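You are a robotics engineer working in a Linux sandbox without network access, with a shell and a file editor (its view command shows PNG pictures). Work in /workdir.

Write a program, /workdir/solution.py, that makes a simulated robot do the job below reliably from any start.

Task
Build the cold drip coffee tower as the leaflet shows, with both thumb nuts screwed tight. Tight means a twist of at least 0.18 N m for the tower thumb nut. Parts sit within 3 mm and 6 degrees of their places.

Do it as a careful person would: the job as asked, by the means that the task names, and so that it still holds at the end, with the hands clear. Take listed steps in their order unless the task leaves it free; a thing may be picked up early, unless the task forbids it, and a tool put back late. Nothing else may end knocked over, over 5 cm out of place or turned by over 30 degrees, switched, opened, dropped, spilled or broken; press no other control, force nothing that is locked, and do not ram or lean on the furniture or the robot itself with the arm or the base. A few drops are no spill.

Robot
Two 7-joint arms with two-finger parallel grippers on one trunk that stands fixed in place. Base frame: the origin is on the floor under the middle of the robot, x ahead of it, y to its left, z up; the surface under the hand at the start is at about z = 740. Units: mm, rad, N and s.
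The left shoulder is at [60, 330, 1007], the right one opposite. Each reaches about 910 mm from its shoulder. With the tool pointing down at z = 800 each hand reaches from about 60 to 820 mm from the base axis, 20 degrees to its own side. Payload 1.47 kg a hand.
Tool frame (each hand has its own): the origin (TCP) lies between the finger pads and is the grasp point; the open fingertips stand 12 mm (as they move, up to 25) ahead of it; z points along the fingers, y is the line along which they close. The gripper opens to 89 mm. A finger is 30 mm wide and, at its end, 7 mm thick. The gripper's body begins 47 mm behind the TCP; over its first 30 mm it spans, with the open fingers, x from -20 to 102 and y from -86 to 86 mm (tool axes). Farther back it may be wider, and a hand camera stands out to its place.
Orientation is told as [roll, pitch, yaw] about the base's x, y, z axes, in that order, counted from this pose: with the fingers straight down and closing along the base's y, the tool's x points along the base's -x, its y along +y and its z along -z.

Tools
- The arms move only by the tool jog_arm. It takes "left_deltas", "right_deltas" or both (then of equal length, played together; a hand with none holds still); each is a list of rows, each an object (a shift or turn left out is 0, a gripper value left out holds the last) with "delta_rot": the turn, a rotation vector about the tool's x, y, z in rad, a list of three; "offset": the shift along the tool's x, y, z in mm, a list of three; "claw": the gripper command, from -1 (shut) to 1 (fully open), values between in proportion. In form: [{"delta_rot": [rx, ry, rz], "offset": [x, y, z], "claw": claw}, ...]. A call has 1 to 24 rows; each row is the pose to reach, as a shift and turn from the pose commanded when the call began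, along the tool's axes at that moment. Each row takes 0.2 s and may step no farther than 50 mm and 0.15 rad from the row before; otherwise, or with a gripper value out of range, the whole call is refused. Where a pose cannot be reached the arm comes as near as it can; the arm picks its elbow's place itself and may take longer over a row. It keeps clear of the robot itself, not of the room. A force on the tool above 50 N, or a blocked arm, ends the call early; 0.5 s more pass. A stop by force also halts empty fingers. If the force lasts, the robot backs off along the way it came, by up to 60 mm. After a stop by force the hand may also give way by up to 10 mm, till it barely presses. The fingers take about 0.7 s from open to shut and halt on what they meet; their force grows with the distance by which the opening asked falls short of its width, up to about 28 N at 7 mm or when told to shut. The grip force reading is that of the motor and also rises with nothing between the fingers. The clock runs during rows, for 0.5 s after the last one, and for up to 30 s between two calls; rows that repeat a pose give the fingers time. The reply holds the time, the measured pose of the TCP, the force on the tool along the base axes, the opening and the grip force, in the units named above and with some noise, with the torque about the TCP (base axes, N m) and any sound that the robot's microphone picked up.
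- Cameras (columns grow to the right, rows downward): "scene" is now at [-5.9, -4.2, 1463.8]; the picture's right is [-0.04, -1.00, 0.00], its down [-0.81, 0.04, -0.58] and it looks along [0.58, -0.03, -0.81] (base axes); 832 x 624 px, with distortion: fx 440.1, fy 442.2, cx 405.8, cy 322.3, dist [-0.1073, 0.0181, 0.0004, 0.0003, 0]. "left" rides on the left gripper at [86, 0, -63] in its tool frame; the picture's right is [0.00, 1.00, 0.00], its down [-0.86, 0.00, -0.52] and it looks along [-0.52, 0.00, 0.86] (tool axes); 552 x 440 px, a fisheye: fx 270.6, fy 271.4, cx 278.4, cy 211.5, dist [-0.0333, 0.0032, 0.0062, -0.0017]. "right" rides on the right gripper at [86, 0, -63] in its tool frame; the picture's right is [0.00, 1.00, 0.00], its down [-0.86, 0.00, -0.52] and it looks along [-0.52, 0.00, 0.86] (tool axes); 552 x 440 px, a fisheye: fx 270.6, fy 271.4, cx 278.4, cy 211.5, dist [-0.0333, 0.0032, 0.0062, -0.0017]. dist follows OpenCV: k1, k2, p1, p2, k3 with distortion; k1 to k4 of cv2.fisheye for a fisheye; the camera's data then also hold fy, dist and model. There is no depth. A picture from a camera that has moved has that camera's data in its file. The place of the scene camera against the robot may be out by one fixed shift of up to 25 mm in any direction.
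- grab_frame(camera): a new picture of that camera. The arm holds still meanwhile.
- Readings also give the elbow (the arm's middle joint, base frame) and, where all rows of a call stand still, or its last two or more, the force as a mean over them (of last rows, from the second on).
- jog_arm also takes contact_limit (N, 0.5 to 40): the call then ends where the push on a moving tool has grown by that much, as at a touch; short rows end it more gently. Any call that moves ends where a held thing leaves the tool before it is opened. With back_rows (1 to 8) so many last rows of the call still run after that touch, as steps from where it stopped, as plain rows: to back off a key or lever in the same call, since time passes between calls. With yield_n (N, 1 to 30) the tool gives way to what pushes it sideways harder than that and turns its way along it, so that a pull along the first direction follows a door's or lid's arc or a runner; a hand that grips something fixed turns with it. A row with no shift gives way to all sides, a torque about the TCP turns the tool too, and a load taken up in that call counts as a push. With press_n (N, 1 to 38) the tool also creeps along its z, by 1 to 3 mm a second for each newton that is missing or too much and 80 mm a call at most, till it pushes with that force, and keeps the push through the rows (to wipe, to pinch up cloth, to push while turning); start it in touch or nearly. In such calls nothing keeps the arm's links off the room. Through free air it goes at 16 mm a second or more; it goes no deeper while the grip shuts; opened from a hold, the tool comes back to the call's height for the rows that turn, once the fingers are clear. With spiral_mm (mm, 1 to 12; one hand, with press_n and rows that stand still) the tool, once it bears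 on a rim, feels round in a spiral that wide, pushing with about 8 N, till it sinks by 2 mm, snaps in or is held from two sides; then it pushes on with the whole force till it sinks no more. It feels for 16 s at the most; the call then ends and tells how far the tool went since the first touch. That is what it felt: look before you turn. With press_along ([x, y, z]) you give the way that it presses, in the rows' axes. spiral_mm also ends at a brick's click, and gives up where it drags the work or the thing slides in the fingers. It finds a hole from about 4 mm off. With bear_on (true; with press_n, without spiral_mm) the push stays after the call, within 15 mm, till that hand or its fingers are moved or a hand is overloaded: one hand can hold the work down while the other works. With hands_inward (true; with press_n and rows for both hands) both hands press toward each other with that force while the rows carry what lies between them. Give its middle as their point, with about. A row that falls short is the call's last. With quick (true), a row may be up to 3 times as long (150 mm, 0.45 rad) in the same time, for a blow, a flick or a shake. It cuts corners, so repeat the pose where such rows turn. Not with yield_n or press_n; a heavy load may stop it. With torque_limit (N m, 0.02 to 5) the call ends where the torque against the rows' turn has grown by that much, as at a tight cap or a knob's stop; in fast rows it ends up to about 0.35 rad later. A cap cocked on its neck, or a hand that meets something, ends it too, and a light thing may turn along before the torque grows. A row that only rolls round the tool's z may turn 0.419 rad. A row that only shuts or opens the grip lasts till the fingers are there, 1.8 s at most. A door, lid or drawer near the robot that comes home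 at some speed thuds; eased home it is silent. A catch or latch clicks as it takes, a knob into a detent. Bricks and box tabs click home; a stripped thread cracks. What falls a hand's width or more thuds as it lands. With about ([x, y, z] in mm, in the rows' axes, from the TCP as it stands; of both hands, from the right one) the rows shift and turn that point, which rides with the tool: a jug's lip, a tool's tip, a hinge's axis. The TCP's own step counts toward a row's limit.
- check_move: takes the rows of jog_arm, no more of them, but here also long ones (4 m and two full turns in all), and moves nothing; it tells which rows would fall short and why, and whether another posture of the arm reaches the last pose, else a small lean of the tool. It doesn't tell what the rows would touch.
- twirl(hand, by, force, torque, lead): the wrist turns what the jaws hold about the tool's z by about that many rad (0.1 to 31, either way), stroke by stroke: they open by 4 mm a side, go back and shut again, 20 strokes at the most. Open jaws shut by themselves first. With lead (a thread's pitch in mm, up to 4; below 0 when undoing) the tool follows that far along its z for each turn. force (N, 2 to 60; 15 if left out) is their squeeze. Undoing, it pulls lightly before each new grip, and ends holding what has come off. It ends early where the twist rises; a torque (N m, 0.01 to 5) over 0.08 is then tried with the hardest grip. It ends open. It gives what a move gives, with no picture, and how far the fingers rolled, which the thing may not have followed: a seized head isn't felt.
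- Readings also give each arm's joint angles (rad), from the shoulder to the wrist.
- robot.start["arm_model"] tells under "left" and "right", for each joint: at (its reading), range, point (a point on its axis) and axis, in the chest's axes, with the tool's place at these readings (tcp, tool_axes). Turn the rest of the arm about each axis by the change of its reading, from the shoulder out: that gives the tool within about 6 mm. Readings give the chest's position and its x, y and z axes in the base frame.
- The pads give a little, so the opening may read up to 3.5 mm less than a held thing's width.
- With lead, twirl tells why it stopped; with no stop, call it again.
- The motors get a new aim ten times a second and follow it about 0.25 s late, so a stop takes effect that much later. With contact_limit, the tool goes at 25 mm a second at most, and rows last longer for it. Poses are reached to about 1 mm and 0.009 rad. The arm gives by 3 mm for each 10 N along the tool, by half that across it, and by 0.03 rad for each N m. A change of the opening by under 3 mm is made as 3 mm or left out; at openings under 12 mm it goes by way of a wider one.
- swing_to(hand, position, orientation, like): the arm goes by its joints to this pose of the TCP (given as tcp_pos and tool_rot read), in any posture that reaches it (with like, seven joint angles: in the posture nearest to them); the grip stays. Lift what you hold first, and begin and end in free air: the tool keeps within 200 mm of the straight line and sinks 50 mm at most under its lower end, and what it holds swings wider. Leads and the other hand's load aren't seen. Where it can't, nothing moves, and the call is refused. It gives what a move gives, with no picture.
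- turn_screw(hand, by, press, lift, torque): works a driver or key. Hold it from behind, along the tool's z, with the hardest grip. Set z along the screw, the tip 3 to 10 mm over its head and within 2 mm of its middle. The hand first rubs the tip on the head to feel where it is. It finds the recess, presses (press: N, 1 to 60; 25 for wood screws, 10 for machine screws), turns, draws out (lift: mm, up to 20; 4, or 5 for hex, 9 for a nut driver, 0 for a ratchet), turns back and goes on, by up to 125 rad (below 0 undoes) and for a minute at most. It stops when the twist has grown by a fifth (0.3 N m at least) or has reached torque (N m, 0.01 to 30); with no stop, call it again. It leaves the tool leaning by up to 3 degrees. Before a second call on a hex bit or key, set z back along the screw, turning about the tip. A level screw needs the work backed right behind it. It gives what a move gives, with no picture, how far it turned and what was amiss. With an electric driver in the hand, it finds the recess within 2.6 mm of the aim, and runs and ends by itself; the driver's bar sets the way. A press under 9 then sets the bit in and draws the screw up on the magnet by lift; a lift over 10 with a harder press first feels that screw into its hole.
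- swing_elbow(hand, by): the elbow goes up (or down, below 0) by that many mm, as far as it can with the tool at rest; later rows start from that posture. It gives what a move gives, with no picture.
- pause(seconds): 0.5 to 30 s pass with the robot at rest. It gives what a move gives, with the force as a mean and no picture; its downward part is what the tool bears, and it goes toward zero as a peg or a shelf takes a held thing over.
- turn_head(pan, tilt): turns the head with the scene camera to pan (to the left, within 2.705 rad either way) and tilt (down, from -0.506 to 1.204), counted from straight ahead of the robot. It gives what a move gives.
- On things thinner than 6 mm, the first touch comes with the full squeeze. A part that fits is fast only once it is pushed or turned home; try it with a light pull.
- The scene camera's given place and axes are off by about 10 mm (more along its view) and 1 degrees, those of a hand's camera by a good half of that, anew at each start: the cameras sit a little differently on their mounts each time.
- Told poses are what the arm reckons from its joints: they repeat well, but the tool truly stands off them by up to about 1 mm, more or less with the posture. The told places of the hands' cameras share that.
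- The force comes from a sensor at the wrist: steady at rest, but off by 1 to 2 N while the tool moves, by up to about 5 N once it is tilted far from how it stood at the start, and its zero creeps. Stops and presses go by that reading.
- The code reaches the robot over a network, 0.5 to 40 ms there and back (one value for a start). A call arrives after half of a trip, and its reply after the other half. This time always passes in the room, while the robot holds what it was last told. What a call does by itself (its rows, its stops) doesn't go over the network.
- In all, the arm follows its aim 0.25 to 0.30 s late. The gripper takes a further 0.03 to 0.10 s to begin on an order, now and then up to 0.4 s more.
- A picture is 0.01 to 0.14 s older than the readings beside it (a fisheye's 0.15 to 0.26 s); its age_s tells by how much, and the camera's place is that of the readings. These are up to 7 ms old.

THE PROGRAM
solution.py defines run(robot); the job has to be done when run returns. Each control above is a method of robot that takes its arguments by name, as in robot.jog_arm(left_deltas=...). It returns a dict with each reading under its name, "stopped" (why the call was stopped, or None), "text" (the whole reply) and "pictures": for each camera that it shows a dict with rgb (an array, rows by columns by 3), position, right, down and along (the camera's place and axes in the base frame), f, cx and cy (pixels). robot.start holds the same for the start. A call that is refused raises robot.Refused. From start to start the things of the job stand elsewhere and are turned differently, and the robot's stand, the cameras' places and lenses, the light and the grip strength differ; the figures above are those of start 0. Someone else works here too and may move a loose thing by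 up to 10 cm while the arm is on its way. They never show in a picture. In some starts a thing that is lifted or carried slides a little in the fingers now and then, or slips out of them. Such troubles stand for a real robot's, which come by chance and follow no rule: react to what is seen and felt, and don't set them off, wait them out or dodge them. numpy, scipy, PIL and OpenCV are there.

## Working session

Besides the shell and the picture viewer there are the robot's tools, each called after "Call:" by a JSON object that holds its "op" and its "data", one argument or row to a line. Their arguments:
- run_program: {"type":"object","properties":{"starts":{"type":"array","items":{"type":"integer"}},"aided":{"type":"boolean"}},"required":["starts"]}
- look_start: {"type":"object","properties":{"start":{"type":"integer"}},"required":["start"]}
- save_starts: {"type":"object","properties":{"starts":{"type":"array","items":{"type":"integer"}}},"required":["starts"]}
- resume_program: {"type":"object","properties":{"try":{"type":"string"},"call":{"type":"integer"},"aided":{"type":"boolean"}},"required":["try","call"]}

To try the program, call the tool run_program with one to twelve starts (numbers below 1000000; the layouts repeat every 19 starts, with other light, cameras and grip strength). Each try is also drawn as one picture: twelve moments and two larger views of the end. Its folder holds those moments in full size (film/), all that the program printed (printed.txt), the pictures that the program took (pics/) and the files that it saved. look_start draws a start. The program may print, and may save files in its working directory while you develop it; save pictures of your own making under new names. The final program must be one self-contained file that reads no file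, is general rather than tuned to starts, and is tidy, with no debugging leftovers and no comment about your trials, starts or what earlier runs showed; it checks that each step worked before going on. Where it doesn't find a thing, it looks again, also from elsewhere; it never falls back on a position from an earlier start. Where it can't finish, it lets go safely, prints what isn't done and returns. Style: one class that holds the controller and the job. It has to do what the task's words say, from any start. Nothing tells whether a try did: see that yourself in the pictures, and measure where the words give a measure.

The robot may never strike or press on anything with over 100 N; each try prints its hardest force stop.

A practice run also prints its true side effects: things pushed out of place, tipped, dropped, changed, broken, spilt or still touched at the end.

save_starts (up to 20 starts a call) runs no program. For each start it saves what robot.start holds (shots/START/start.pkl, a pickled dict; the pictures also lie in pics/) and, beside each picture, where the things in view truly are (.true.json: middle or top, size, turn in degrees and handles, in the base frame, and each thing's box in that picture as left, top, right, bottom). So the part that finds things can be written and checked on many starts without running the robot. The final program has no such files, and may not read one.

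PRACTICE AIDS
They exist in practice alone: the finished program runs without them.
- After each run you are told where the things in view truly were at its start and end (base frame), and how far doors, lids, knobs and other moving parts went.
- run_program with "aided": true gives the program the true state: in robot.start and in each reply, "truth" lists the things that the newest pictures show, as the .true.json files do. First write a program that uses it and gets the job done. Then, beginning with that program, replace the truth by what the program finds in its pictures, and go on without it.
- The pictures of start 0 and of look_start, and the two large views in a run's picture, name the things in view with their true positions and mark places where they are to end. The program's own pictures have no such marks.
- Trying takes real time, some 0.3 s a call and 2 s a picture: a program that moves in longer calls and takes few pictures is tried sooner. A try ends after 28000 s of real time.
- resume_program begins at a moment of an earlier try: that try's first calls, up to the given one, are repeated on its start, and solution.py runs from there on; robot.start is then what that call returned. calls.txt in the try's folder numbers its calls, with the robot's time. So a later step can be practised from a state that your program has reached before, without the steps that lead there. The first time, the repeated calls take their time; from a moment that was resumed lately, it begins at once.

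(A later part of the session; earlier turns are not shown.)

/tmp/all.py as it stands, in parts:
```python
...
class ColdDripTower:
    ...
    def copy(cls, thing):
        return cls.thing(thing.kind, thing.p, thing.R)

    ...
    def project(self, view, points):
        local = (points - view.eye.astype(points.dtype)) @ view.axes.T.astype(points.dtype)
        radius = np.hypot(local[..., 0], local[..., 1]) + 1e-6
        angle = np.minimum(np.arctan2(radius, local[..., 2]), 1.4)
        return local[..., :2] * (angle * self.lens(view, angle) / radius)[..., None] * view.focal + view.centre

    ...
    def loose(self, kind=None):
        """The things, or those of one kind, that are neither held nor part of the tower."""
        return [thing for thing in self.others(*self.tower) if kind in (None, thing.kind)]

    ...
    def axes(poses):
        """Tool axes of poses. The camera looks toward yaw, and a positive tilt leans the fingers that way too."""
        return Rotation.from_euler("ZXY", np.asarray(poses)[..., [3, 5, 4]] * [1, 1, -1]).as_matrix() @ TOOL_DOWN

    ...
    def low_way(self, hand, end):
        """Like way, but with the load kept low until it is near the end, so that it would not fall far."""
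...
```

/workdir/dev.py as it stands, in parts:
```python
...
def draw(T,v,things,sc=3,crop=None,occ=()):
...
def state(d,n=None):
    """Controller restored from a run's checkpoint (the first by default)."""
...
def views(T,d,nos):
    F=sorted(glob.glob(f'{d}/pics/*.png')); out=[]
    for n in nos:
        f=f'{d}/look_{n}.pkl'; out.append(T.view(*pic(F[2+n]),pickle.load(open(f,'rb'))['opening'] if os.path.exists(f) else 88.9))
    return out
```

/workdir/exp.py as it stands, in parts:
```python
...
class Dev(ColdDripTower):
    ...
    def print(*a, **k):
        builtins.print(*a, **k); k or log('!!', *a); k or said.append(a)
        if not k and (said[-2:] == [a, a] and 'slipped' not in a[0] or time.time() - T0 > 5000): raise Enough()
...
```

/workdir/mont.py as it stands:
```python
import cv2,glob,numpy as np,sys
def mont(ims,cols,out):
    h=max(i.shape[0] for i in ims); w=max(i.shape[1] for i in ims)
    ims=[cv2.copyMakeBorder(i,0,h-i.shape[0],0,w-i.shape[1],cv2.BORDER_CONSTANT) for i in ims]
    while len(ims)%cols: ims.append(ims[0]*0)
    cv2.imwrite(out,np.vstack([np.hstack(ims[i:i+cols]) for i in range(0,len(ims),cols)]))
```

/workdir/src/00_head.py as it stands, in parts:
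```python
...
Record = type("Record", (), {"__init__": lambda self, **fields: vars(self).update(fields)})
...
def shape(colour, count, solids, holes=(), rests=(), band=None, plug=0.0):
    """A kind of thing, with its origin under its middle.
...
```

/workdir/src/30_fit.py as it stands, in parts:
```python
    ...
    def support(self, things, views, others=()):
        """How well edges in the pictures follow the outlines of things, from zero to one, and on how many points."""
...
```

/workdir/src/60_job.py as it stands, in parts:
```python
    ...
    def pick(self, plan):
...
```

```bash
cd /workdir && grep -v "^   #" runs/024_start56/log.txt | cut -c1-420 | awk '/== spreader/{f=1} f' | head -120
```

```text
== spreader 145 0 call 284 real 878
pick right spreader[ 572.4 -518.6  740. ]t0.0 tilt 0 grasp [ 0.   0.  31.7] open 66 pick [ 572.44 -518.59  771.65    2.55    0.      0.  ] place [637.3  -18.66 916.65   2.61  -0.     0.  ]
  confirm spreader[ 572.5 -518.2  739.5]t0.0 s0.61 n58
  confirm spreader[ 572.6 -518.3  739.8]t0.0 s0.58 n58
  gauge spreader[635.4 -18.3 978.1]t0.2 s0.52 n48
  gauge spreader[634.  -17.3 976.6]t1.1 s0.60 n49
  load [-0.2 -0.3 32.4] change [-0.6 -0.3  0.7]
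  fit_tower base[638.9 -19.7 740. ]t0.0 s0.15 n544
!! Setback: the tower is no longer where it was
== clear 295
  gauge spreader[500.1 -60.  809.8]t0.2 s0.56 n48
  gauge spreader[499.  -58.4 808.1]t1.4 s0.58 n48
  load [-1.1 -0.6 33. ] change [-0.9 -0.4  0.5]
  sink to 747.0 -> [499.5 -60.2 746.9] False
  sink to 734.0 -> [500.  -59.5 738.7] True
  confirm spreader[500.2 -59.9 739.1]t0.0 s0.58 n58
  confirm spreader[500.3 -60.1 739.8]t0.0 s0.49 n58
== survey 307
  fit_tower base[645.3 -22.  740. ]t0.0 s0.32 n3987
  fit_tower base[649.4 -21.1 740. ]t0.0 s0.55 n4028
truth beaker[648.0, -22.0, 783.0]t0 funnel[649.0, -21.0, 812.0]t0 cup[649.0, -21.0, 860.0]t0 basket[650.0, -21.0, 872.0]t0 lid[591.0, -379.0, 775.0]t0 post[635.0, 43.0, 799.0]t0 post[661.0, -86.0, 799.0]t0 plate[649.0, -21.0, 842.0]t0
found plate[791.6 -87.3 740. ]t0.0s0.61 block[ 574.  -313.9  740. ]t0.0s0.52 rack[740.2 230.4 740. ]t0.0s0.52 post[691.8 385.9 740. ]t0.0s0.70 nut[593.6 119.9 740. ]t0.0s0.67 nut[851.2  88.8 740. ]t0.0s0.66 spreader[500.7 -60.7 740. ]t0.0s0.57 nozzle[500.1 161.  740. ]t0.0s0.56 post[546.5  15.4 740. ]t0.0s0.54 flask[ 661.  -219.7  740. ]t0.0s0.47 lid[ 591.3 -378.8  762. ]t0.0s0.47 beaker[649.4 -22.  756. ]t0.0s0.00 f
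== spreader 145 0 call 343 real 992
pick right spreader[500.7 -60.7 740. ]t0.0 tilt 0 grasp [ 0.   0.  31.7] open 66 pick [500.72 -60.66 771.65   3.93  -0.     0.  ] place [649.43 -21.33 916.65   3.93   0.     0.  ]
  confirm spreader[500.5 -60.4 739.3]t0.0 s0.68 n58
  confirm spreader[500.6 -60.3 739.8]t0.0 s0.63 n58
  gauge spreader[649.8 -22.7 912. ]t0.1 s0.53 n47
  gauge spreader[646.5 -25.2 908.1]t3.0 s0.46 n50
  load [-0.4  0.5 32.6] change [-0.2  0.5  1. ]
  fit_tower base[649.3 -21.9 740. ]t0.0 s0.46 n488
  seat [650.5 -21.6 885. ] yaw 1.772
  gauge spreader[650.3 -21.2 898.5]t0.1 s0.59 n47
  gauge spreader[651.8 -19.8 898.8]t25.9 s0.48 n43
  load [-0.2  0.3 33.1] change [ 0.2 -0.2  0.5]
  fit_tower base[649.1 -21.7 740. ]t0.0 s0.49 n953
  seat [650.7 -21.1 885. ] yaw 1.771
  sink to 879.0 -> [651.  -20.9 883.8] True
  centre [651.  -20.9 883.8] -> [649.7 -21.3 884. ] axis [649.1 -21.7 740. ]
  sits spreader[650.  -21.4 883.5]t0.0 s0.75 n44
== post 107 -66.0 call 363 real 1040
pick right post[546.5  15.4 740. ]t0.0 tilt 12 grasp [ 8.4  0.  79.6] open 38 pick [540.64  21.23 819.58   5.5    0.21  -0.  ] place [656.38 -80.56 926.58   5.5    0.21  -0.  ]
  confirm post[546.8  15.5 739.7]t0.0 s0.59 n71
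  confirm post[546.7  15.6 739.9]t0.0 s0.58 n71
  gauge post[661.7 -87.1 966.2]t0.4 s0.65 n54
  gauge post[663.7 -89.4 961.6]t3.0 s0.62 n58
  load [ 7.7  0.2 79.5] change [-1.1  0.2  0.2]
  fit_tower base[649.3 -21.6 740. ]t0.0 s0.57 n947
  seat [662.1 -85.8 847. ] yaw 1.767
  gauge post[661.8 -86.2 950.7]t0.4 s0.70 n53
  gauge post[663.8 -88.2 946. ]t3.8 s0.66 n58
  load [ 7.9  0.1 79.6] change [ 0.2 -0.1  0.1]
  fit_tower base[649.2 -21.2 740. ]t0.0 s0.57 n1392
  seat [662.  -85.8 847. ] yaw 1.767
  sink to 930.1 -> [662.  -85.5 930.4] False
  sink to 909.4 -> [662.1 -85.5 909.6] False
  sink to 854.0 -> [662.2 -86.1 853.2] False
  sink to 841.0 -> [662.2 -86.  846.6] True
  sits post[662.3 -86.4 845.8]t1.1 s0.59 n57
== post 107 66.0 call 389 real 1150
pick left post[691.8 385.9 740. ]t0.0 tilt 0 grasp [ 0.   0.  80.8] open 38 pick [691.79 385.9  820.77   4.12  -0.     0.  ] place [636.17  43.65 927.77   4.12   0.    -0.  ]
  confirm post[692.1 386.6 739.5]t0.0 s0.68 n71
  confirm post[692.2 386.8 739.9]t0.0 s0.67 n71
  gauge post[637.   43.5 964.9]t0.3 s0.65 n54
  gauge post[635.7  41.6 960.9]t0.9 s0.63 n56
  load [-0.3 -0.3 81.7] change [-0.6 -0.3  0.8]
  fit_tower base[648.2 -20.5 740. ]t0.0 s0.60 n1228
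  seat [634.9  43.9 847. ] yaw 1.771
  gauge post[634.5  43.5 951.4]t0.3 s0.70 n54
  gauge post[633.7  42.4 949. ]t0.4 s0.71 n55
  load [-0.7 -0.6 82. ] change [-0.4 -0.3  0.3]
  fit_tower base[648.1 -20.7 740. ]t0.0 s0.59 n1844
  seat [634.9  44.  847. ] yaw 1.771
  sink to 929.3 -> [634.6  44.4 930. ] False
  sink to 909.0 -> [634.5  44.2 908.9] False
  sink to 854.0 -> [635.   44.2 853.9] False
  sink to 841.0 -> [634.6  44.3 845.7] True
  sits post[636.2  45.6 846.7]t0.2 s0.63 n61
== plate 182 0 call 415 real 1234
  confirm plate[791.6 -87.3 740. ]t0.0 s0.00 n0
  confirm plate[791.6 -86.3 740. ]t0.0 s0.00 n0
!! Setback: the plate is no longer where it was
== clear 418
== survey 420
  fit_tower base[649.1 -21.2 740. ]t0.0 s0.55 n3863
  sits plate[648.1 -21.4 922.6]t0.8 s0.10 n872
truth beaker[648.0, -22.0, 783.0]t0 funnel[649.0, -21.0, 812.0]t0 cup[649.0, -21.0, 860.0]t0 basket[650.0, -21.0, 872.0]t0 lid[649.0, -21.0, 893.0]t0 lid[591.0, -379.0, 775.0]t0 post[635.0, 43.0, 799.0]t0 post[661.0, -86.0, 799.0]t0 post[661.0, -85.0, 884.0]t0 post[635.0, 44.0, 884.0]t0 plate[649.0, -21.0, 842.0]t0
found block[ 574.2 -313.8  740. ]t0.0s0.52 rack[740.3 230.3 740. ]t0.0s0.52 nut[593.8 119.8 740. ]t0.0s0.67 nut[851.6  88.8 740. ]t0.0s0.66 nozzle[500.1 161.2 740. ]t0.0s0.56 flask[ 661.4 -219.8  740. ]t0.0s0.47 lid[ 591.5 -378.7  762. ]t0.0s0.47 beaker[649.3 -22.4 756. ]t0.0s0.00 funnel[649. -22. 805.]t0.0s0.00 post[662.6 -86.2 762. ]t0.0s0.00 post[636.2  43.2 762. ]t0.0s0.00 plate[649.7 -20.5 837. ]t0.0s0.00 cup[65
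== plate 182 0 call 456 real 1380
pick left nut[851.6  88.8 740. ]t0.0 tilt 35 grasp [15.2  0.  33. ] open 44 pick [845.08  88.82 775.69  -0.     0.61  -0.  ] place [501.26  -6.36 775.69   1.77   0.61   0.  ]
  confirm nut[849.8  88.4 739.7]t0.0 s0.60 n49
  confirm nut[849.5  88.4 740. ]t0.0 s0.60 n49
  gauge nut[500.5  -1.7 809.4]t0.2 s0.55 n39
  gauge nut[498.8   6.8 807.2]t1.9 s0.44 n38
  load [15.7 -0.  33.4] change [ 0.5 -0.   0.6]
  sink to 747.0 -> [500.6   0.3 747. ] False
  sink to 734.0 -> [500.2   0.6 739.4] True
  confirm nut[500.    0.6 739.7]t0.0 s0.55 n48
  confirm nut[500.    0.2 739.9]t0.0 s0.54 n48
!! Setback: no plate can be taken to its seat
== clear 477
== survey 477
  fit_tower base[649.  -20.9 740. ]t0.0 s0.44 n2257
  sits plate[648.8 -21.  921.4]t0.7 s0.11 n591
truth beaker[648.0, -22.0, 783.0]t0 funnel[649.0, -21.0, 812.0]t0 cup[649.0, -21.0, 860.0]t0 basket[650.0, -21.0, 872.0]t0 lid[649.0, -21.0, 893.0]t0 lid[591.0, -379.0, 775.0]t0 post[635.0, 43.0, 799.0]t0 post[661.0, -86.0, 799.0]t0 post[661.0, -85.0, 884.0]t0 post[635.0, 44.0, 884.0]t0 plate[649.0, -21.0, 842.0]t0
found block[ 574.3 -313.8  740. ]t0.0s0.52 rack[739.4 230.4 740. ]t0.0s0.52 nut[593.7 120.2 740. ]t0.0s0.67 nut[500.5   2.3 740. ]t0.0s0.66 nozzle[499.5 161.4 740. ]t0.0s0.56 flask[ 661.5 -219.9  740. ]t0.0s0.47 lid[ 591.5 -379.3  762. ]t0.0s0.47 beaker[649.2 -22.1 756. ]t0.0s0.00 funnel[648.9 -21.7 805. ]t0.0s0.00 post[662.7 -85.9 762. ]t0.0s0.00 post[635.8  43.5 762. ]t0.0s0.00 plate[649.6 -20.2 837. ]t0.0s0.00 cup
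== plate 182 0 call 513 real 1623
  confirm plate[ 791.6 -109.8  740. ]t0.0 s0.00 n0
  confirm plate[790.9 -96.7 739.9]t0.0 s0.51 n79
== survey 522
  fit_tower base[649.4 -21.1 740. ]t0.0 s0.48 n3777
truth beaker[648.0, -22.0, 783.0]t0 funnel[649.0, -21.0, 812.0]t0 cup[649.0, -21.0, 860.0]t0 basket[650.0, -21.0, 872.0]t0 lid[649.0, -21.0, 893.0]t0 lid[591.0, -379.0, 775.0]t0 post[635.0, 43.0, 799.0]t0 post[661.0, -86.0, 799.0]t0 post[661.0, -85.0, 884.0]t0 post[635.0, 44.0, 884.0]t0 plate[649.0, -21.0, 842.0]t0
found block[ 574.5 -313.9  740. ]t0.0s0.52 rack[739.8 230.1 740. ]t0.0s0.52 nut[593.8 119.6 740. ]t0.0s0.67 nut[500.5   2.3 740. ]t0.0s0.66 nozzle[500.1 161.  740. ]t0.0s0.56 flask[ 661.7 -219.7  740. ]t0.0s0.47 lid[ 591.7 -378.5  762. ]t0.0s0.47 beaker[649.6 -22.3 756. ]t0.0s0.00 funnel[649.2 -21.9 805. ]t0.0s0.00 post[663.  -86.1 762. ]t0.0s0.00 post[636.3  43.3 762. ]t0.0s0.00 plate[650.  -20.4 837. ]t0.0s0.00 cup
pick right plate[765.7 -83.6 740. ]t0.0 tilt 12 grasp [-44.    0.   37.6] open 70 pick [ 758.26 -133.85  767.63    1.42    0.21    0.  ] place [659.36 -70.67 949.63   1.78   0.21  -0.  ]
  confirm plate[764.8 -83.3 739.7]t0.0 s0.75 n175
  confirm plate[764.8 -83.4 739.8]t0.0 s0.75 n175
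  gauge plate[649.6 -19.3 981.5]t0.5 s0.80 n157
  gauge plate[649.6 -19.3 981.5]t0.5 s0.80 n157
  load [-44.4  -0.5  37.7] change [-0.2 -0.5 -0.2]
  fit_tower base[649.1 -21.1 740. ]t0.0 s0.59 n1010
  seat [649.2 -21.2 922. ] yaw 1.767
```

View /workdir/runs/024_start56/film.png

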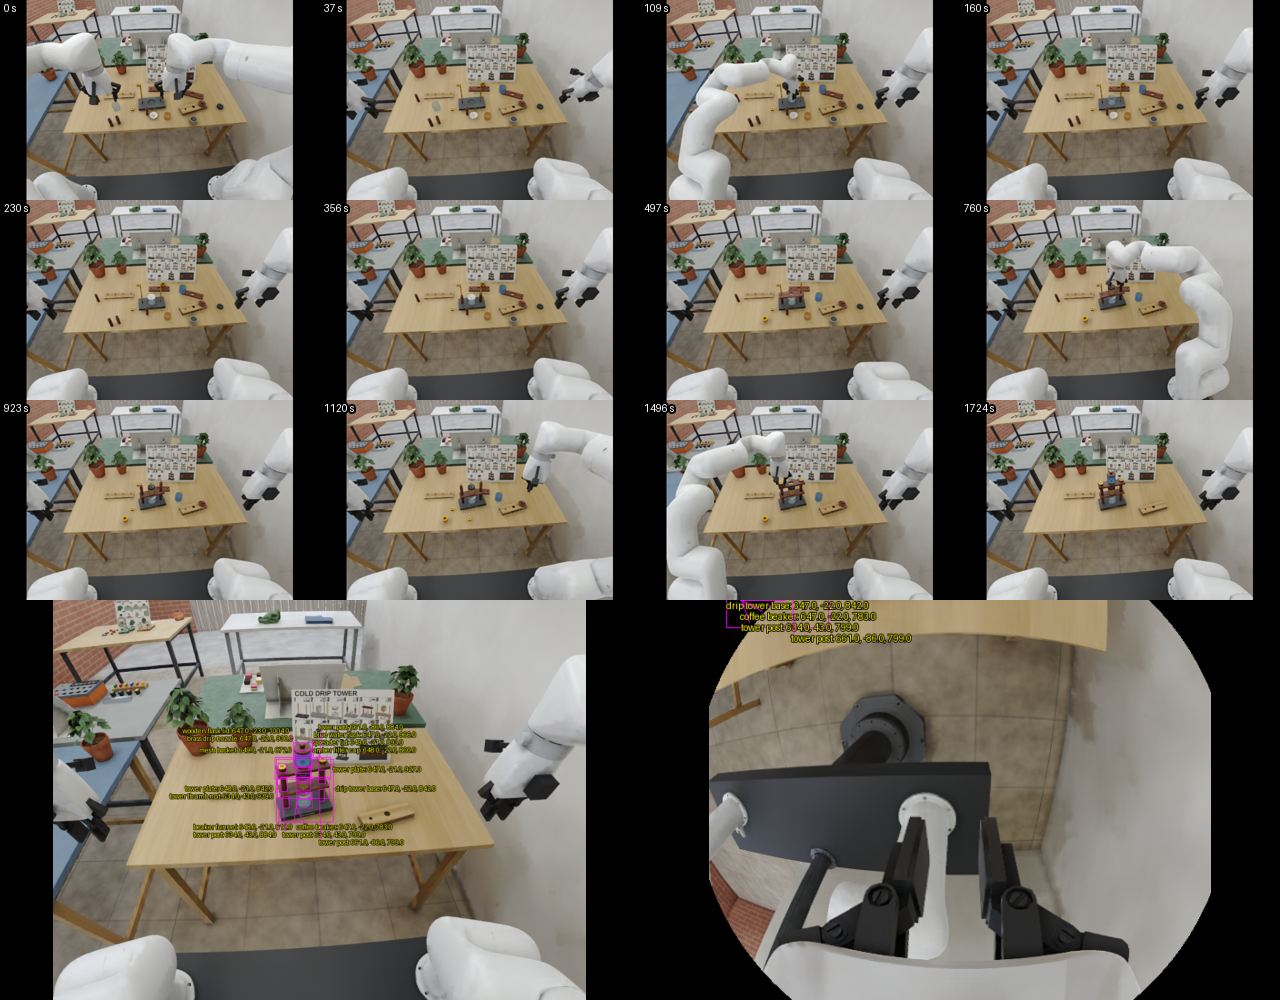

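```bash
cd /workdir && awk '/== basket/{f=1} /== clear 295/{f=0} f' runs/024_start56/log.txt | cut -c1-230; awk '/== plate 182 0 call 415/{f=1} /== survey 420/{f=0} f' runs/024_start56/log.txt | cut -c1-230;  awk '/== plate 182 0 call 513/{f=1} /== survey 522/{f=0} f' runs/024_start56/log.txt | cut -c1-230; grep -n "cup is no" -B12 -A3 runs/024_start56/log.txt | cut -c1-200; grep -a "^found" runs/024_start56/log.txt | grep -o "cup\[[^]]*\]"
```

```text
== basket 114 0 call 262 real 826
   #263 check 'every row is in reach'
pick right basket[ 462.9 -283.1  740. ]t0.0 tilt 0 grasp [ 0.   0.  52.7] open 66 pick [ 462.85 -283.06  792.65    3.93    0.      0.  ] place [636.88 -17.89 906.65   3.99   0.     0.  ]
   #264 jog_arm r t538 [463.0, -283.1, 862.0] [-0.002, -0.004, -2.358] F[-0.5, -0.2, -0.5] w62.0   q[-0.005, -0.052, 0.122, 2.428, 0.007, 0.77, -0.674]
   #265 jog_arm r t539 [463.1, -283.1, 862.0] [-0.002, -0.004, -2.358] F[-0.2, 0.0, -0.3] w66.0   q[-0.005, -0.052, 0.122, 2.428, 0.007, 0.77, -0.674]
   #266 pic right no.67
  confirm basket[ 462.4 -283.   740.4]t0.0 s0.64 n103
  confirm basket[ 462.3 -283.1  740. ]t0.0 s0.72 n72
   #267 jog_arm r t540 [462.0, -282.8, 858.0] [0.005, 0.002, -2.358] F[0.1, 0.3, -0.4] w66.0   q[-0.005, -0.051, 0.122, 2.443, 0.005, 0.744, -0.67]
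   #268 jog_arm r t544 [462.6, -282.8, 793.1] [-0.002, 0.002, -2.356] F[-0.3, 0.3, -0.3] w66.0 6.0 
   #269 jog_arm r t546 [462.5, -282.8, 793.0] [-0.002, 0.002, -2.356] F[-0.3, 0.2, -0.3] w48.0   q[-0.005, 0.113, 0.119, 2.484, -0.021, 0.546, -0.654]
   #270 jog_arm r t547 [462.8, -283.2, 863.2] [-0.002, 0.002, -2.356] F[0.0, 0.6, -1.1] w48.0   q[-0.005, -0.058, 0.12, 2.429, 0.014, 0.768, -0.681]
   #271 jog_arm r t552 [636.0, -17.3, 1009.8] [0.0, 0.0, -2.292] F[-0.3, 0.4, -0.5] w48.0   q[0.372, 0.742, 0.257, 0.871, -0.173, 1.546, -0.281]
   #272 pic right no.68
  gauge basket[636.1 -17.7 957.1]t0.2 s0.47 n100
  gauge basket[635.7 -18.1 957. ]t0.9 s0.50 n100
  load [-0.2  0.3 52.7] change [-0.   0.3 -0.3]
  fit_tower base[637.4 -18.5 740. ]t0.0 s0.58 n478
  seat [638.1 -18.6 854. ] yaw 1.627
   #273 jog_arm r t556 [638.0, -18.3, 940.9] [0.0, 0.0, -2.293] F[0.3, 0.0, -1.0] w48.0 8.0 
   #274 pic right no.69
  gauge basket[638.3 -18.8 888.3]t0.3 s0.54 n100
  gauge basket[638.3 -18.8 888.5]t0.6 s0.54 n100
  load [-0.2  0.5 52.6] change [ 0.   0.2 -0.1]
  fit_tower base[637.3 -18.4 740. ]t0.0 s0.55 n900
  seat [638.2 -18.7 854. ] yaw 1.626
   #275 jog_arm r t558 [638.0, -18.4, 940.5] [-0.005, 0.007, -2.293] F[0.1, 0.2, -0.9] w48.0 8.0 
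   #276 jog_arm r t563 [637.6, -18.3, 919.1] [0.002, 0.01, -2.292] F[-0.6, 0.2, -0.9] w48.0 4.5 
  sink to 866.9 -> [638.3 -18.5 866.5] False
   #277 jog_arm r t567 [638.6, -18.2, 907.1] [0.0, 0.012, -2.293] F[-0.2, 0.2, 0.1] w48.0 4.5 stopped in row 18 (right hand): the force on the tool change
  sink to 848.0 -> [639.3 -18.2 854.5] True
   #278 jog_arm r t569 [636.6, -18.5, 907.6] [0.002, 0.01, -2.292] F[-0.2, 0.4, -0.9] w48.0   q[0.33, 0.712, 0.255, 1.22, -0.173, 1.22, -0.265]
  centre [639.3 -18.2 854.5] -> [637.3 -18.7 855. ] axis [637.3 -18.4 740. ]
   #279 jog_arm r t570 [636.7, -18.6, 907.6] [0.002, 0.012, -2.292] F[-0.3, 0.5, -0.2] w58.0   q[0.33, 0.712, 0.255, 1.22, -0.173, 1.22, -0.265]
   #280 jog_arm r t572 [636.5, -19.1, 942.6] [0.002, 0.012, -2.292] F[-0.1, 0.4, -0.3] w58.0   q[0.335, 0.696, 0.257, 1.145, -0.168, 1.309, -0.272]
   #281 pic right no.70
   #282 jog_arm r t573 [637.0, -18.6, 964.2] [0.002, 0.012, -2.292] F[0.1, 0.1, -0.2] w58.0   q[0.342, 0.696, 0.257, 1.082, -0.164, 1.37, -0.276]
  sits basket[637.6 -18.6 854.6]t0.4 s0.64 n89
   #283 jog_arm r t577 [300.1, -399.8, 1101.0] [0.004, -0.002, -3.14] F[-0.4, 0.4, -0.3] w58.0   q[-0.105, -0.77, -0.105, 2.288, -0.077, 1.621, -0.185]
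   #284 swing_to r t578 [300.1, -400.2, 1100.0] [0.004, -0.002, -3.138] F[-0.6, -0.1, -0.5] w58.0   q[-0.281, -0.763, 0.0, 2.292, -0.005, 1.613, -0.284]
== spreader 145 0 call 284 real 878
   #285 check 'every row is in reach'
pick right spreader[ 572.4 -518.6  740. ]t0.0 tilt 0 grasp [ 0.   0.  31.7] open 66 pick [ 572.44 -518.59  771.65    2.55    0.      0.  ] place [637.3  -18.66 916.65   2.61  -0.     0.  ]
   #286 jog_arm r t582 [572.5, -518.3, 841.3] [-0.007, -0.004, 2.553] F[-0.2, 0.1, -0.9] w58.0   q[-0.349, 0.398, -0.007, 1.894, 0.012, 0.85, 0.225]
   #287 jog_arm r t583 [572.4, -518.3, 841.3] [-0.007, -0.003, 2.545] F[-0.3, 0.2, -0.6] w66.0   q[-0.347, 0.398, -0.009, 1.895, 0.014, 0.85, 0.234]
   #288 pic right no.71
  confirm spreader[ 572.5 -518.2  739.5]t0.0 s0.61 n58
  confirm spreader[ 572.6 -518.3  739.8]t0.0 s0.58 n58
   #289 jog_arm r t584 [572.7, -518.7, 836.8] [0.002, 0.001, 2.553] F[-0.1, 0.3, -0.7] w66.0   q[-0.342, 0.407, -0.01, 1.899, 0.003, 0.836, 0.234]
   #290 jog_arm r t588 [572.4, -517.7, 771.4] [0.002, 0.001, 2.553] F[-0.2, 0.4, -0.1] w66.0 6.0 
   #291 jog_arm r t589 [572.5, -517.7, 771.7] [0.0, 0.001, 2.553] F[-0.2, 0.4, 0.0] w48.0   q[-0.34, 0.527, -0.012, 1.929, 0.007, 0.686, 0.232]
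   #292 jog_arm r t591 [572.7, -517.6, 841.6] [0.002, 0.001, 2.553] F[0.0, 0.5, -0.2] w48.0   q[-0.335, 0.396, -0.017, 1.897, 0.007, 0.846, 0.232]
   #293 jog_arm r t595 [505.6, -184.8, 842.3] [0.0, 0.0, 2.597] F[-0.7, 0.3, 0.0] w48.0   q[0.024, 0.182, 0.295, 2.217, -0.077, 0.752, 0.916]
   #294 jog_arm r t599 [635.4, -18.7, 1010.5] [-0.003, 0.002, 2.608] F[-0.2, 0.1, -0.4] w48.0   q[0.339, 0.733, 0.314, 0.892, -0.208, 1.539, 1.117]
   #295 pic right no.72
  gauge spreader[635.4 -18.3 978.1]t0.2 s0.52 n48
  gauge spreader[634.  -17.3 976.6]t1.1 s0.60 n49
  load [-0.2 -0.3 32.4] change [-0.6 -0.3  0.7]
  fit_tower base[638.9 -19.7 740. ]t0.0 s0.15 n544
!! Setback: the tower is no longer where it was
== plate 182 0 call 415 real 1234
   #416 jog_arm r t836 [833.1, -90.3, 843.0] [-0.003, 0.601, -2.452] F[-0.6, -0.1, 0.0] w29.4   q[0.073, 1.072, 0.337, 1.03, -0.005, 0.532, -0.527]
   #417 jog_arm r t837 [832.9, -90.5, 842.7] [-0.003, 0.601, -2.452] F[-0.6, -0.1, -0.4] w0.0   q[0.073, 1.072, 0.337, 1.031, -0.005, 0.532, -0.527]
   #418 pic right no.105
  confirm plate[791.6 -87.3 740. ]t0.0 s0.00 n0
  confirm plate[791.6 -86.3 740. ]t0.0 s0.00 n0
!! Setback: the plate is no longer where it was
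== clear 418
   #419 jog_arm r t841 [300.4, -401.7, 1100.0] [0.0, 0.004, -3.142] F[-0.3, 0.2, -0.3] w0.0   q[-0.288, -0.764, -0.002, 2.293, 0.0, 1.609, -0.29]
   #420 swing_to r t842 [299.7, -400.4, 1100.2] [0.002, 0.002, -3.14] F[-0.2, 0.2, -0.7] w0.0   q[-0.286, -0.768, 0.002, 2.293, 0.0, 1.613, -0.288]
== plate 182 0 call 513 real 1623
   #514 jog_arm r t1062 [833.5, -112.8, 843.8] [0.004, 0.6, -2.447] F[-0.5, 0.3, 0.3] w0.0   q[0.038, 1.044, 0.335, 1.077, 0.031, 0.52, -0.583]
   #515 jog_arm r t1063 [833.5, -113.0, 843.8] [0.004, 0.6, -2.447] F[-0.7, 0.3, 0.2] w0.0   q[0.038, 1.042, 0.335, 1.079, 0.031, 0.52, -0.583]
   #516 pic right no.141
  confirm plate[ 791.6 -109.8  740. ]t0.0 s0.00 n0
  confirm plate[790.9 -96.7 739.9]t0.0 s0.51 n79
   #517 jog_arm r t1064 [832.4, -113.0, 837.6] [0.003, 0.602, -2.439] F[-1.3, 0.0, -0.4] w0.0   q[0.033, 1.051, 0.342, 1.084, 0.031, 0.51, -0.597]
   #518 jog_arm r t1068 [833.5, -113.8, 772.0] [-0.004, 0.595, -2.452] F[-0.7, -0.3, -0.1] w0.0 6.0 
   #519 jog_arm r t1071 [792.9, -111.2, 771.7] [-0.002, 0.597, -2.444] F[-0.7, -0.1, -0.4] w0.0 10.0 
   #520 jog_arm r t1073 [792.6, -111.2, 841.8] [-0.002, 0.599, -2.444] F[-1.0, 0.0, -0.1] w0.0   q[-0.012, 0.89, 0.367, 1.375, 0.045, 0.386, -0.588]
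   #521 jog_arm r t1077 [299.0, -400.6, 1096.9] [-0.002, 0.004, 3.14] F[-0.1, 0.3, -0.4] w0.0   q[-0.302, -0.773, 0.007, 2.307, 0.009, 1.606, -0.295]
   #522 swing_to r t1078 [299.9, -399.6, 1099.4] [-0.002, 0.006, 3.14] F[-0.9, 0.5, -0.2] w0.0   q[-0.302, -0.77, 0.009, 2.299, 0.01, 1.609, -0.293]
77-   #57 pic left no.20
78-  sits beaker[636.  -18.4 754.8]t0.1 s0.68 n105
79-   #58 jog_arm l t124 [299.7, 399.1, 1100.0] [-0.002, -0.004, -3.138] F[0.4, 0.3, 0.2] w63.9   q[-0.103, -0.771, -0.105, 2.292, -0.075, 1.62, -0.176]
80-   #59 swing_to l t125 [299.8, 399.9, 1099.9] [-0.004, -0.004, -3.14] F[0.7, 0.2, 0.0] w63.9   q[-0.276, -0.763, -0.002, 2.292, -0.005, 1.614, -0.276]
81-== funnel 65 0 call 59 real 286
82-   #60 check 'every row is in reach'
83-pick left funnel[528.9 -26.1 740. ]t0.0 tilt 0 grasp [ 0.   0.  30.7] open 72 pick [528.88 -26.08 770.65   0.98   0.    -0.  ] place [635.34 -17.62 835.65   1.04   0.     0.  ]
84-   #61 jog_arm l t130 [528.9, -28.2, 843.2] [-0.005, -0.004, 0.979] F[0.6, 0.5, 0.0] w63.9   q[0.342, 0.559, 0.374, 1.684, -0.246, 0.941, -1.354]
85-   #62 jog_arm l t131 [529.0, -27.3, 843.1] [-0.005, -0.004, 0.979] F[0.6, 0.1, -0.1] w71.9   q[0.34, 0.557, 0.374, 1.688, -0.244, 0.939, -1.356]
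86-   #63 pic left no.21
87-  confirm funnel[526.8 -27.  739.7]t0.0 s0.89 n64
88-  confirm funnel[526.8 -27.1 739.9]t0.0 s0.87 n64
89:!! Setback: the cup is no longer where it was
90-== clear 63
91-   #64 jog_arm l t135 [299.8, 401.0, 1098.7] [0.009, -0.004, -3.14] F[0.6, 0.3, 0.2] w71.9   q[-0.279, -0.759, -0.01, 2.292, 0.0, 1.614, -0.284]
92-   #65 swing_to l t136 [300.0, 399.7, 1100.0] [-0.002, -0.004, -3.141] F[0.2, 0.2, 0.2] w71.9   q[-0.278, -0.763, -0.002, 2.292, -0.003, 1.616, -0.279]
cup[ 504.9 -118.   740. ]
cup[ 504.6 -117.9  740. ]
cup[650.3 -21.2 839. ]
cup[650.3 -21.6 839. ]
cup[650.1 -21.3 839. ]
cup[650.5 -21.5 839. ]
```

```bash
cd /workdir && cat ov.py dev.py | head -90; ls runs/024_start56 | head -20; ls runs/024_start56/film
```

```text
from dev import *
def looked(d,n):
    f=sorted(glob.glob(f'{d}/pics/*.png'))[2+n]; st=pickle.load(open(f'{d}/look_{n}.pkl','rb'))
    T=ColdDripTower(Fake(0)); T.mount=st['mount']; T.things=[Record(**t) for t in st['things']]; T.tower=[T.things[i] for i in st['tower']]
    for t in T.things: t.solids=SHAPES[t.kind].solids
    v=T.view(*pic(f),st['opening']); F=v.fingers
    part=min(T.loose(),key=lambda t:np.linalg.norm(T.middle(t)-F.p))
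    pose=T.pose_of(v.hand,F.p,F.R); T.pose=lambda h:pose.copy()
    T.load=Record(hand=v.hand,thing=part,R=F.R.T@part.R,p=F.R.T@(part.p-F.p))
    return T,v,part
def near(T,v,things,at,sc=4,crop=440):
    im=draw(T,v,things,sc); c=(T.project(v,at[None])[0]+.5)*sc; c=np.array(im.shape[1::-1])-c
    return cv2.getRectSubPix(im,(crop,crop),(float(round(c[0])),float(round(c[1]))))
if __name__=='__main__':
    d=glob.glob(f'runs/{sys.argv[1]}*')[0]; sc=float(sys.argv[2]); ims=[]
    for n in map(int,sys.argv[3:]):
        T,v,part=looked(d,n); im=near(T,v,[part]+T.tower,T.middle(part),sc); cv2.putText(im,f'{n} {part.kind}',(5,20),0,.6,(0,0,255),2); ims.append(im)
    while len(ims)%3 and len(ims)>3: ims.append(ims[0]*0)
    cv2.imwrite('/tmp/o.png',np.vstack([np.hstack(ims[i:i+3]) for i in range(0,len(ims),3)]))
import glob,json,pickle,time,sys,os
src=''.join(open(f).read() for f in sorted(glob.glob('/workdir/src/*.py')))
exec(compile(src,'/tmp/all.py','exec')); open('/tmp/all.py','w').write(src)
from mont import mont
np.set_printoptions(precision=2,suppress=True,linewidth=200)
class Fake:
    def __init__(s,st): s.start=pickle.load(open(f'/workdir/shots/{st%19}/start.pkl','rb'))
def pic(f):
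    c=json.load(open(f[:-4]+'.json')); c['rgb']=cv2.imread(f)[...,::-1].copy(); return f.split('_')[-1][:-4],c
DIRS=[f'runs/009_start{i}' for i in range(12)]+['runs/008_start14']
def load_survey(d,calib=True,skip=4,n=16):
    T=ColdDripTower(Fake(int(d.split('start')[-1])))
    V=[T.view(*pic(f),88.9) for f in sorted(glob.glob(d+'/pics/*.png'))[skip:skip+n]]
    if calib:
        for h in SIDE: T.calibrate(h,[v for v in V if v.hand==h])
    return T,V
def draw(T,v,things,sc=3,crop=None,occ=()):
    im=cv2.resize(v.rgb[...,::-1],None,fx=sc,fy=sc,interpolation=cv2.INTER_CUBIC); U=[]
    for t in things:
        P,_=T.outline(t,v.eye,3.0 if sc>1.9 else 4.0); P=P[~T.hidden(v.eye,P,[v.fingers]+[o for o in list(things)+list(occ) if o is not t],-0.2)]
        for u in (T.project(v,P)+0.5)*sc-0.5: cv2.circle(im,tuple(np.round(u*16).astype(int).tolist()),12,(0,255,0),-1,cv2.LINE_AA,4); U.append(u)
    if crop:
        c=np.mean(U,0) if U else np.array(im.shape[1::-1])/2
        im=cv2.getRectSubPix(im,(crop,crop),(float(round(c[0])),float(round(c[1]))))
    return cv2.rotate(im,cv2.ROTATE_180)
AB={'amber filter cup':'cup','beaker funnel':'funnel','blue water flask':'flask','brass drip nozzle':'nozzle','coffee beaker':'beaker','drip tower base':'base','mesh basket':'basket','spreader lid':'spreader','tower plate':'plate','tower post':'post','tower thumb nut':'nut','wooden flask lid':'lid','drilled wooden block':'block'}
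def truth(d):
    out=[]
    for t in json.load(open(d+'/truth.json'))['truth']:
        if t['name'] in AB and not any(o['kind']==AB[t['name']] and np.linalg.norm(np.subtract(o['centre'],t['centre']))<4 for o in out): out.append(dict(t,kind=AB[t['name']]))
    return out
def cached(d):
    f='/tmp/mount_'+d.split('/')[-1]+'.pkl'; T,V=load_survey(d,not os.path.exists(f))
    if not os.path.exists(f): pickle.dump((T.mount,T.features),open(f,'wb'))
    T.mount,T.features=pickle.load(open(f,'rb'))
    for v in V: T.aim(v,T.mount[v.hand])
    return T,V
def from_truth(T,t):
    R=T.turn(UP*np.radians(t['yaw'])); return T.thing(t['kind'],np.array(t['centre'][:2]+[t['foot_top_z'][0]]),R)
def tiltof(t): return np.degrees(np.arccos(np.clip(t.R[2,2],-1,1)))
def desc(T,t): m=T.middle(t); return f"{t.kind}({m[0]:.0f},{m[1]:.0f},z{T.lowest(t):.0f},t{tiltof(t):.0f} s{getattr(t,'score',0):.2f})"
def compare(T,d):
    tr=truth(d); used=set(); msg=[]
    for t in tr:
        c=[(np.linalg.norm((T.middle(x)-t['centre'])[:2])+0.5*abs(T.lowest(x)-t['foot_top_z'][0]),i) for i,x in enumerate(T.things) if x.kind==t['kind']]
        e,i=min(c) if c else (999,-1)
        if e<(9 if t['tilt'] else 5) and (abs(tiltof(T.things[i])-t['tilt'])<8 or abs(180-tiltof(T.things[i])-t['tilt'])<8 and t['kind'] in REVERSIBLE): used.add(i)
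        else: msg.append(f"MISS {t['kind']}{t['centre']}t{t['tilt']}")
    return msg,[x for i,x in enumerate(T.things) if i not in used]

def world(d):
    T=ColdDripTower(Fake(int(d.split('start')[-1]))); T.things,T.top,T.clutter=pickle.load(open('/tmp/things_'+d.split('/')[-1]+'.pkl','rb')); return T

def state(d,n=None):
    """Controller restored from a run's checkpoint (the first by default)."""
    ns=sorted(int(f.split('_')[-1][:-4]) for f in glob.glob(d+'/state_*.pkl')); n=n or ns[0]
    st=pickle.load(open(f'{d}/state_{n}.pkl','rb')); T=ColdDripTower(Fake(int(d.split('start')[-1])))
    for k in ('mount','table','top','features'): setattr(T,k,st[k])
    T.mapped=True; T.clutter=pickle.load(open(d+'/clutter.pkl','rb')); T.arms={h:Record(**a) for h,a in st['arms'].items()}
    T.things=[Record(**t) for t in st['things']]; T.tower=[T.things[i] for i in st['tower']]
    for t in T.things: t.solids=SHAPES[t.kind].solids; t.sided=getattr(t,"sided",t.kind not in REVERSIBLE)
    T.pose=lambda h:T.sided(h,PARK); T.width=lambda h:40.; T.can_follow=lambda h,p:True
    return T
def views(T,d,nos):
    F=sorted(glob.glob(f'{d}/pics/*.png')); out=[]
    for n in nos:
        f=f'{d}/look_{n}.pkl'; out.append(T.view(*pic(F[2+n]),pickle.load(open(f,'rb'))['opening'] if os.path.exists(f) else 88.9))
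    return out
calls.txt
clutter.pkl
film
film.png
log.txt
look_100.pkl
look_101.pkl
look_102.pkl
look_103.pkl
look_104.pkl
look_105.pkl
look_106.pkl
look_107.pkl
look_108.pkl
look_109.pkl
look_110.pkl
look_111.pkl
look_112.pkl
look_113.pkl
look_114.pkl
00_0s.png
01_37s.png
02_109s.png
03_160s.png
04_230s.png
05_356s.png
06_497s.png
07_760s.png
08_923s.png
09_1120s.png
10_1496s.png
11_1724s.png
```

```bash
cd /workdir && sed -n 280,298p runs/024_start56/calls.txt | cut -c1-300; cat > /tmp/q.py <<'EOF'
from dev import *
d='runs/024_start56'
T=state(d,284)
ims=[]
for n in (70,71,72,105,141):
    v=views(T,d,[n])[0]; im=draw(T,v,T.tower if n<100 else T.loose('plate'),1); cv2.putText(im,str(n),(5,20),0,.6,(0,0,255),2); ims.append(im)
ims.append(ims[0]*0)
cv2.imwrite('/tmp/o.png',np.vstack([np.hstack(ims[:3]),np.hstack(ims[3:])]))
EOF
OMP_NUM_THREADS=1 PYTHONPATH=. python /tmp/q.py
```

```text
280 571.7 s jog_arm
281 571.7 s grab_frame
282 572.7 s jog_arm
283 576.8 s jog_arm
284 577.8 s swing_to
285 578.6 s check_move
286 581.5 s jog_arm
287 582.6 s jog_arm
288 582.6 s grab_frame
289 583.6 s jog_arm
290 587.7 s jog_arm
291 589.0 s jog_arm
292 590.8 s jog_arm
293 595.0 s jog_arm
294 599.3 s jog_arm
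295 599.3 s grab_frame
296 600.4 s jog_arm
297 603.2 s jog_arm
298 603.2 s grab_frameTraceback (most recent call last):
  File "/tmp/q.py", line 1, in <module>
    from dev import *
  File "/workdir/dev.py", line 3, in <module>
    exec(compile(src,'/tmp/all.py','exec')); open('/tmp/all.py','w').write(src)
    ~~~~^^^^^^^^^^^^^^^^^^^^^^^^^^^^^^^^^^^
  File "/tmp/all.py", line 10, in <module>
    import cv2
ModuleNotFoundError: No module named 'cv2'
```

View /tmp/o.png

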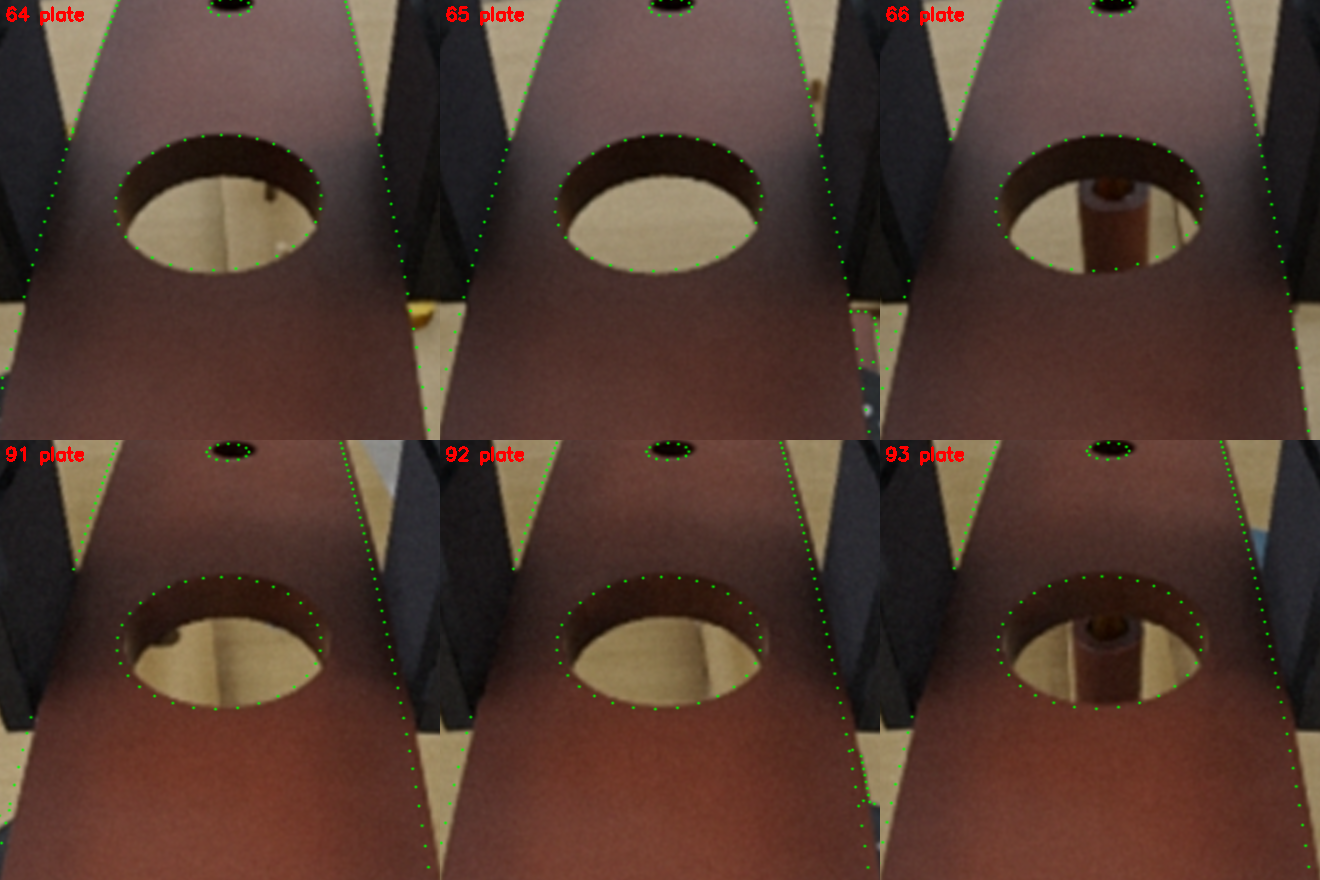

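```bash
cd /workdir && cp /tmp/q.py q.py && OMP_NUM_THREADS=1 python q.py && echo ok
```

```text
ok
```

View /tmp/o.png

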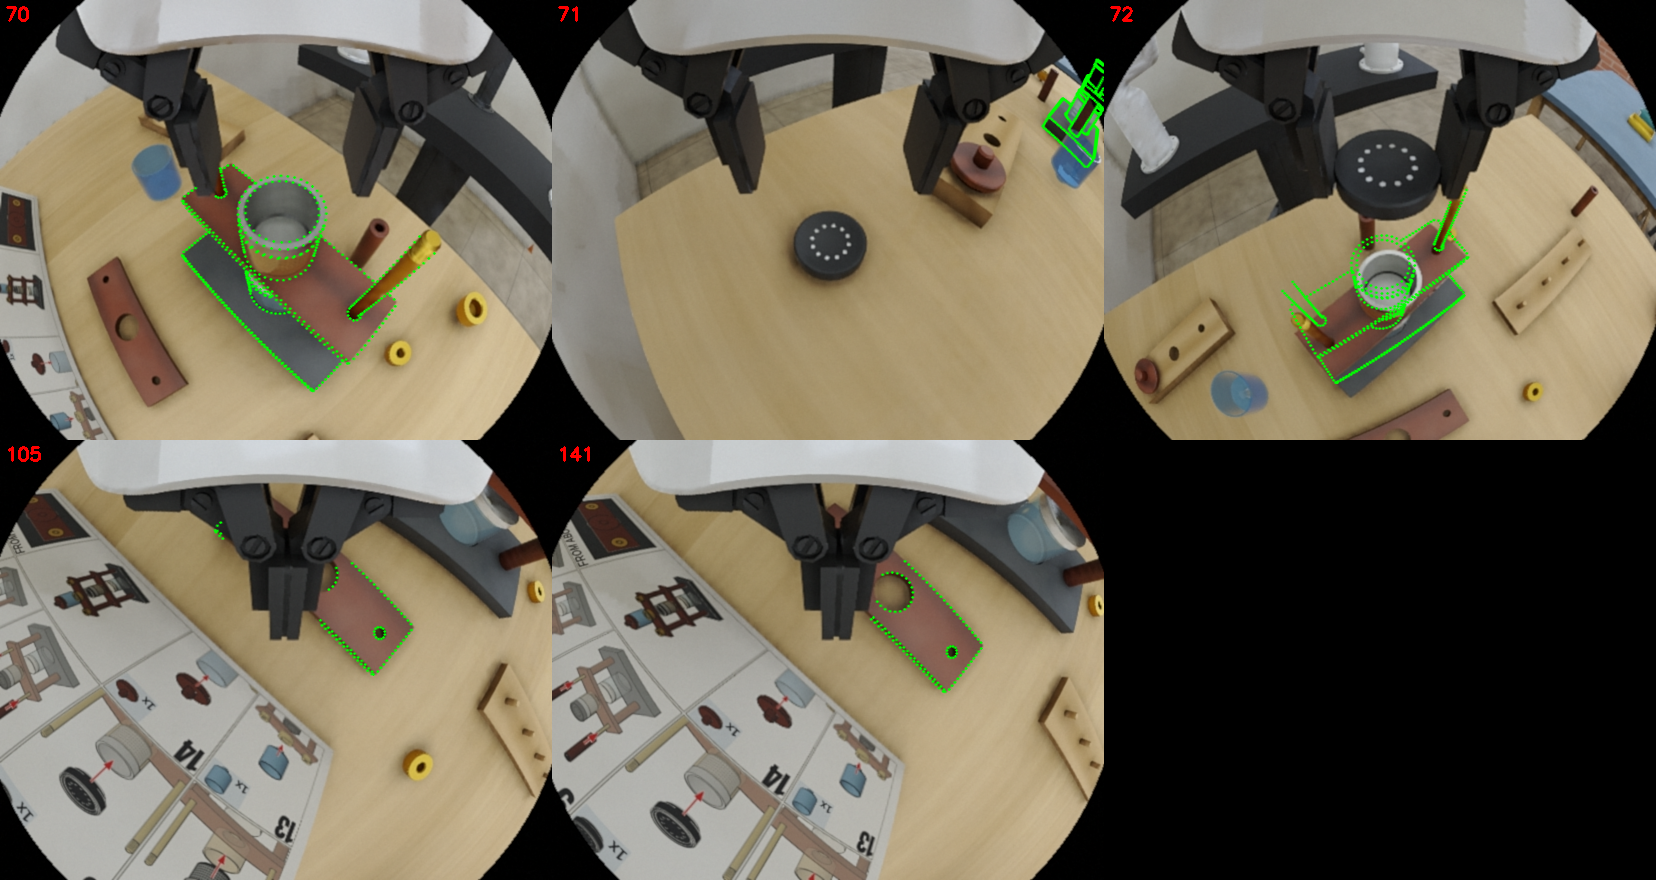

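```bash
cd /workdir && cat > q.py <<'EOF'
from dev import *
d='runs/024_start56'
T=state(d,284); T2=state(d,343)
v=views(T,d,[71])[0]
print(T.support(T.tower,[v],T.loose()),T2.support(T2.tower,[v],T.loose()))
ims=[]
for tw in (T.tower[:1],T2.tower[:1]):
    im=draw(T,v,tw,6); c=(T.project(v,(T.tower[0].p+[0,0,60])[None])[0]+.5)*6; c=np.array(im.shape[1::-1])-c
    ims.append(cv2.getRectSubPix(im,(600,760),(float(round(c[0]))-80,float(round(c[1])))))
cv2.imwrite('/tmp/o.png',np.hstack(ims))
# the path that was planned for the spreader
sp=T.loose('spreader')[0]; pick=np.array([572.7,-517.6,841.6,2.553,0,0]); T.pose=lambda h:pick.copy(); T.width=lambda h:48.
T.load=Record(hand='right',thing=sp,R=T.axes(pick).T@sp.R,p=np.array([0,0,31.7]))
path=T.low_way('right',np.array([637.3,-18.66,916.65+28,2.61,0,0])); print(np.array(path))
EOF
OMP_NUM_THREADS=1 python q.py
```

```text
(np.float64(0.5764706804034889), 98) (np.float64(0.0867453779209428), 131)
[[ 431.84 -466.03  841.6     2.55    0.      0.  ]
 [ 477.96 -193.97  841.6     2.6     0.      0.  ]
 [ 620.61 -147.58  841.6     2.6     0.      0.  ]
 [ 620.61 -147.58 1010.      2.6     0.      0.  ]
 [ 637.3   -18.66 1010.      2.61    0.      0.  ]
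 [ 637.3   -18.66  944.65    2.61    0.      0.  ]]
```

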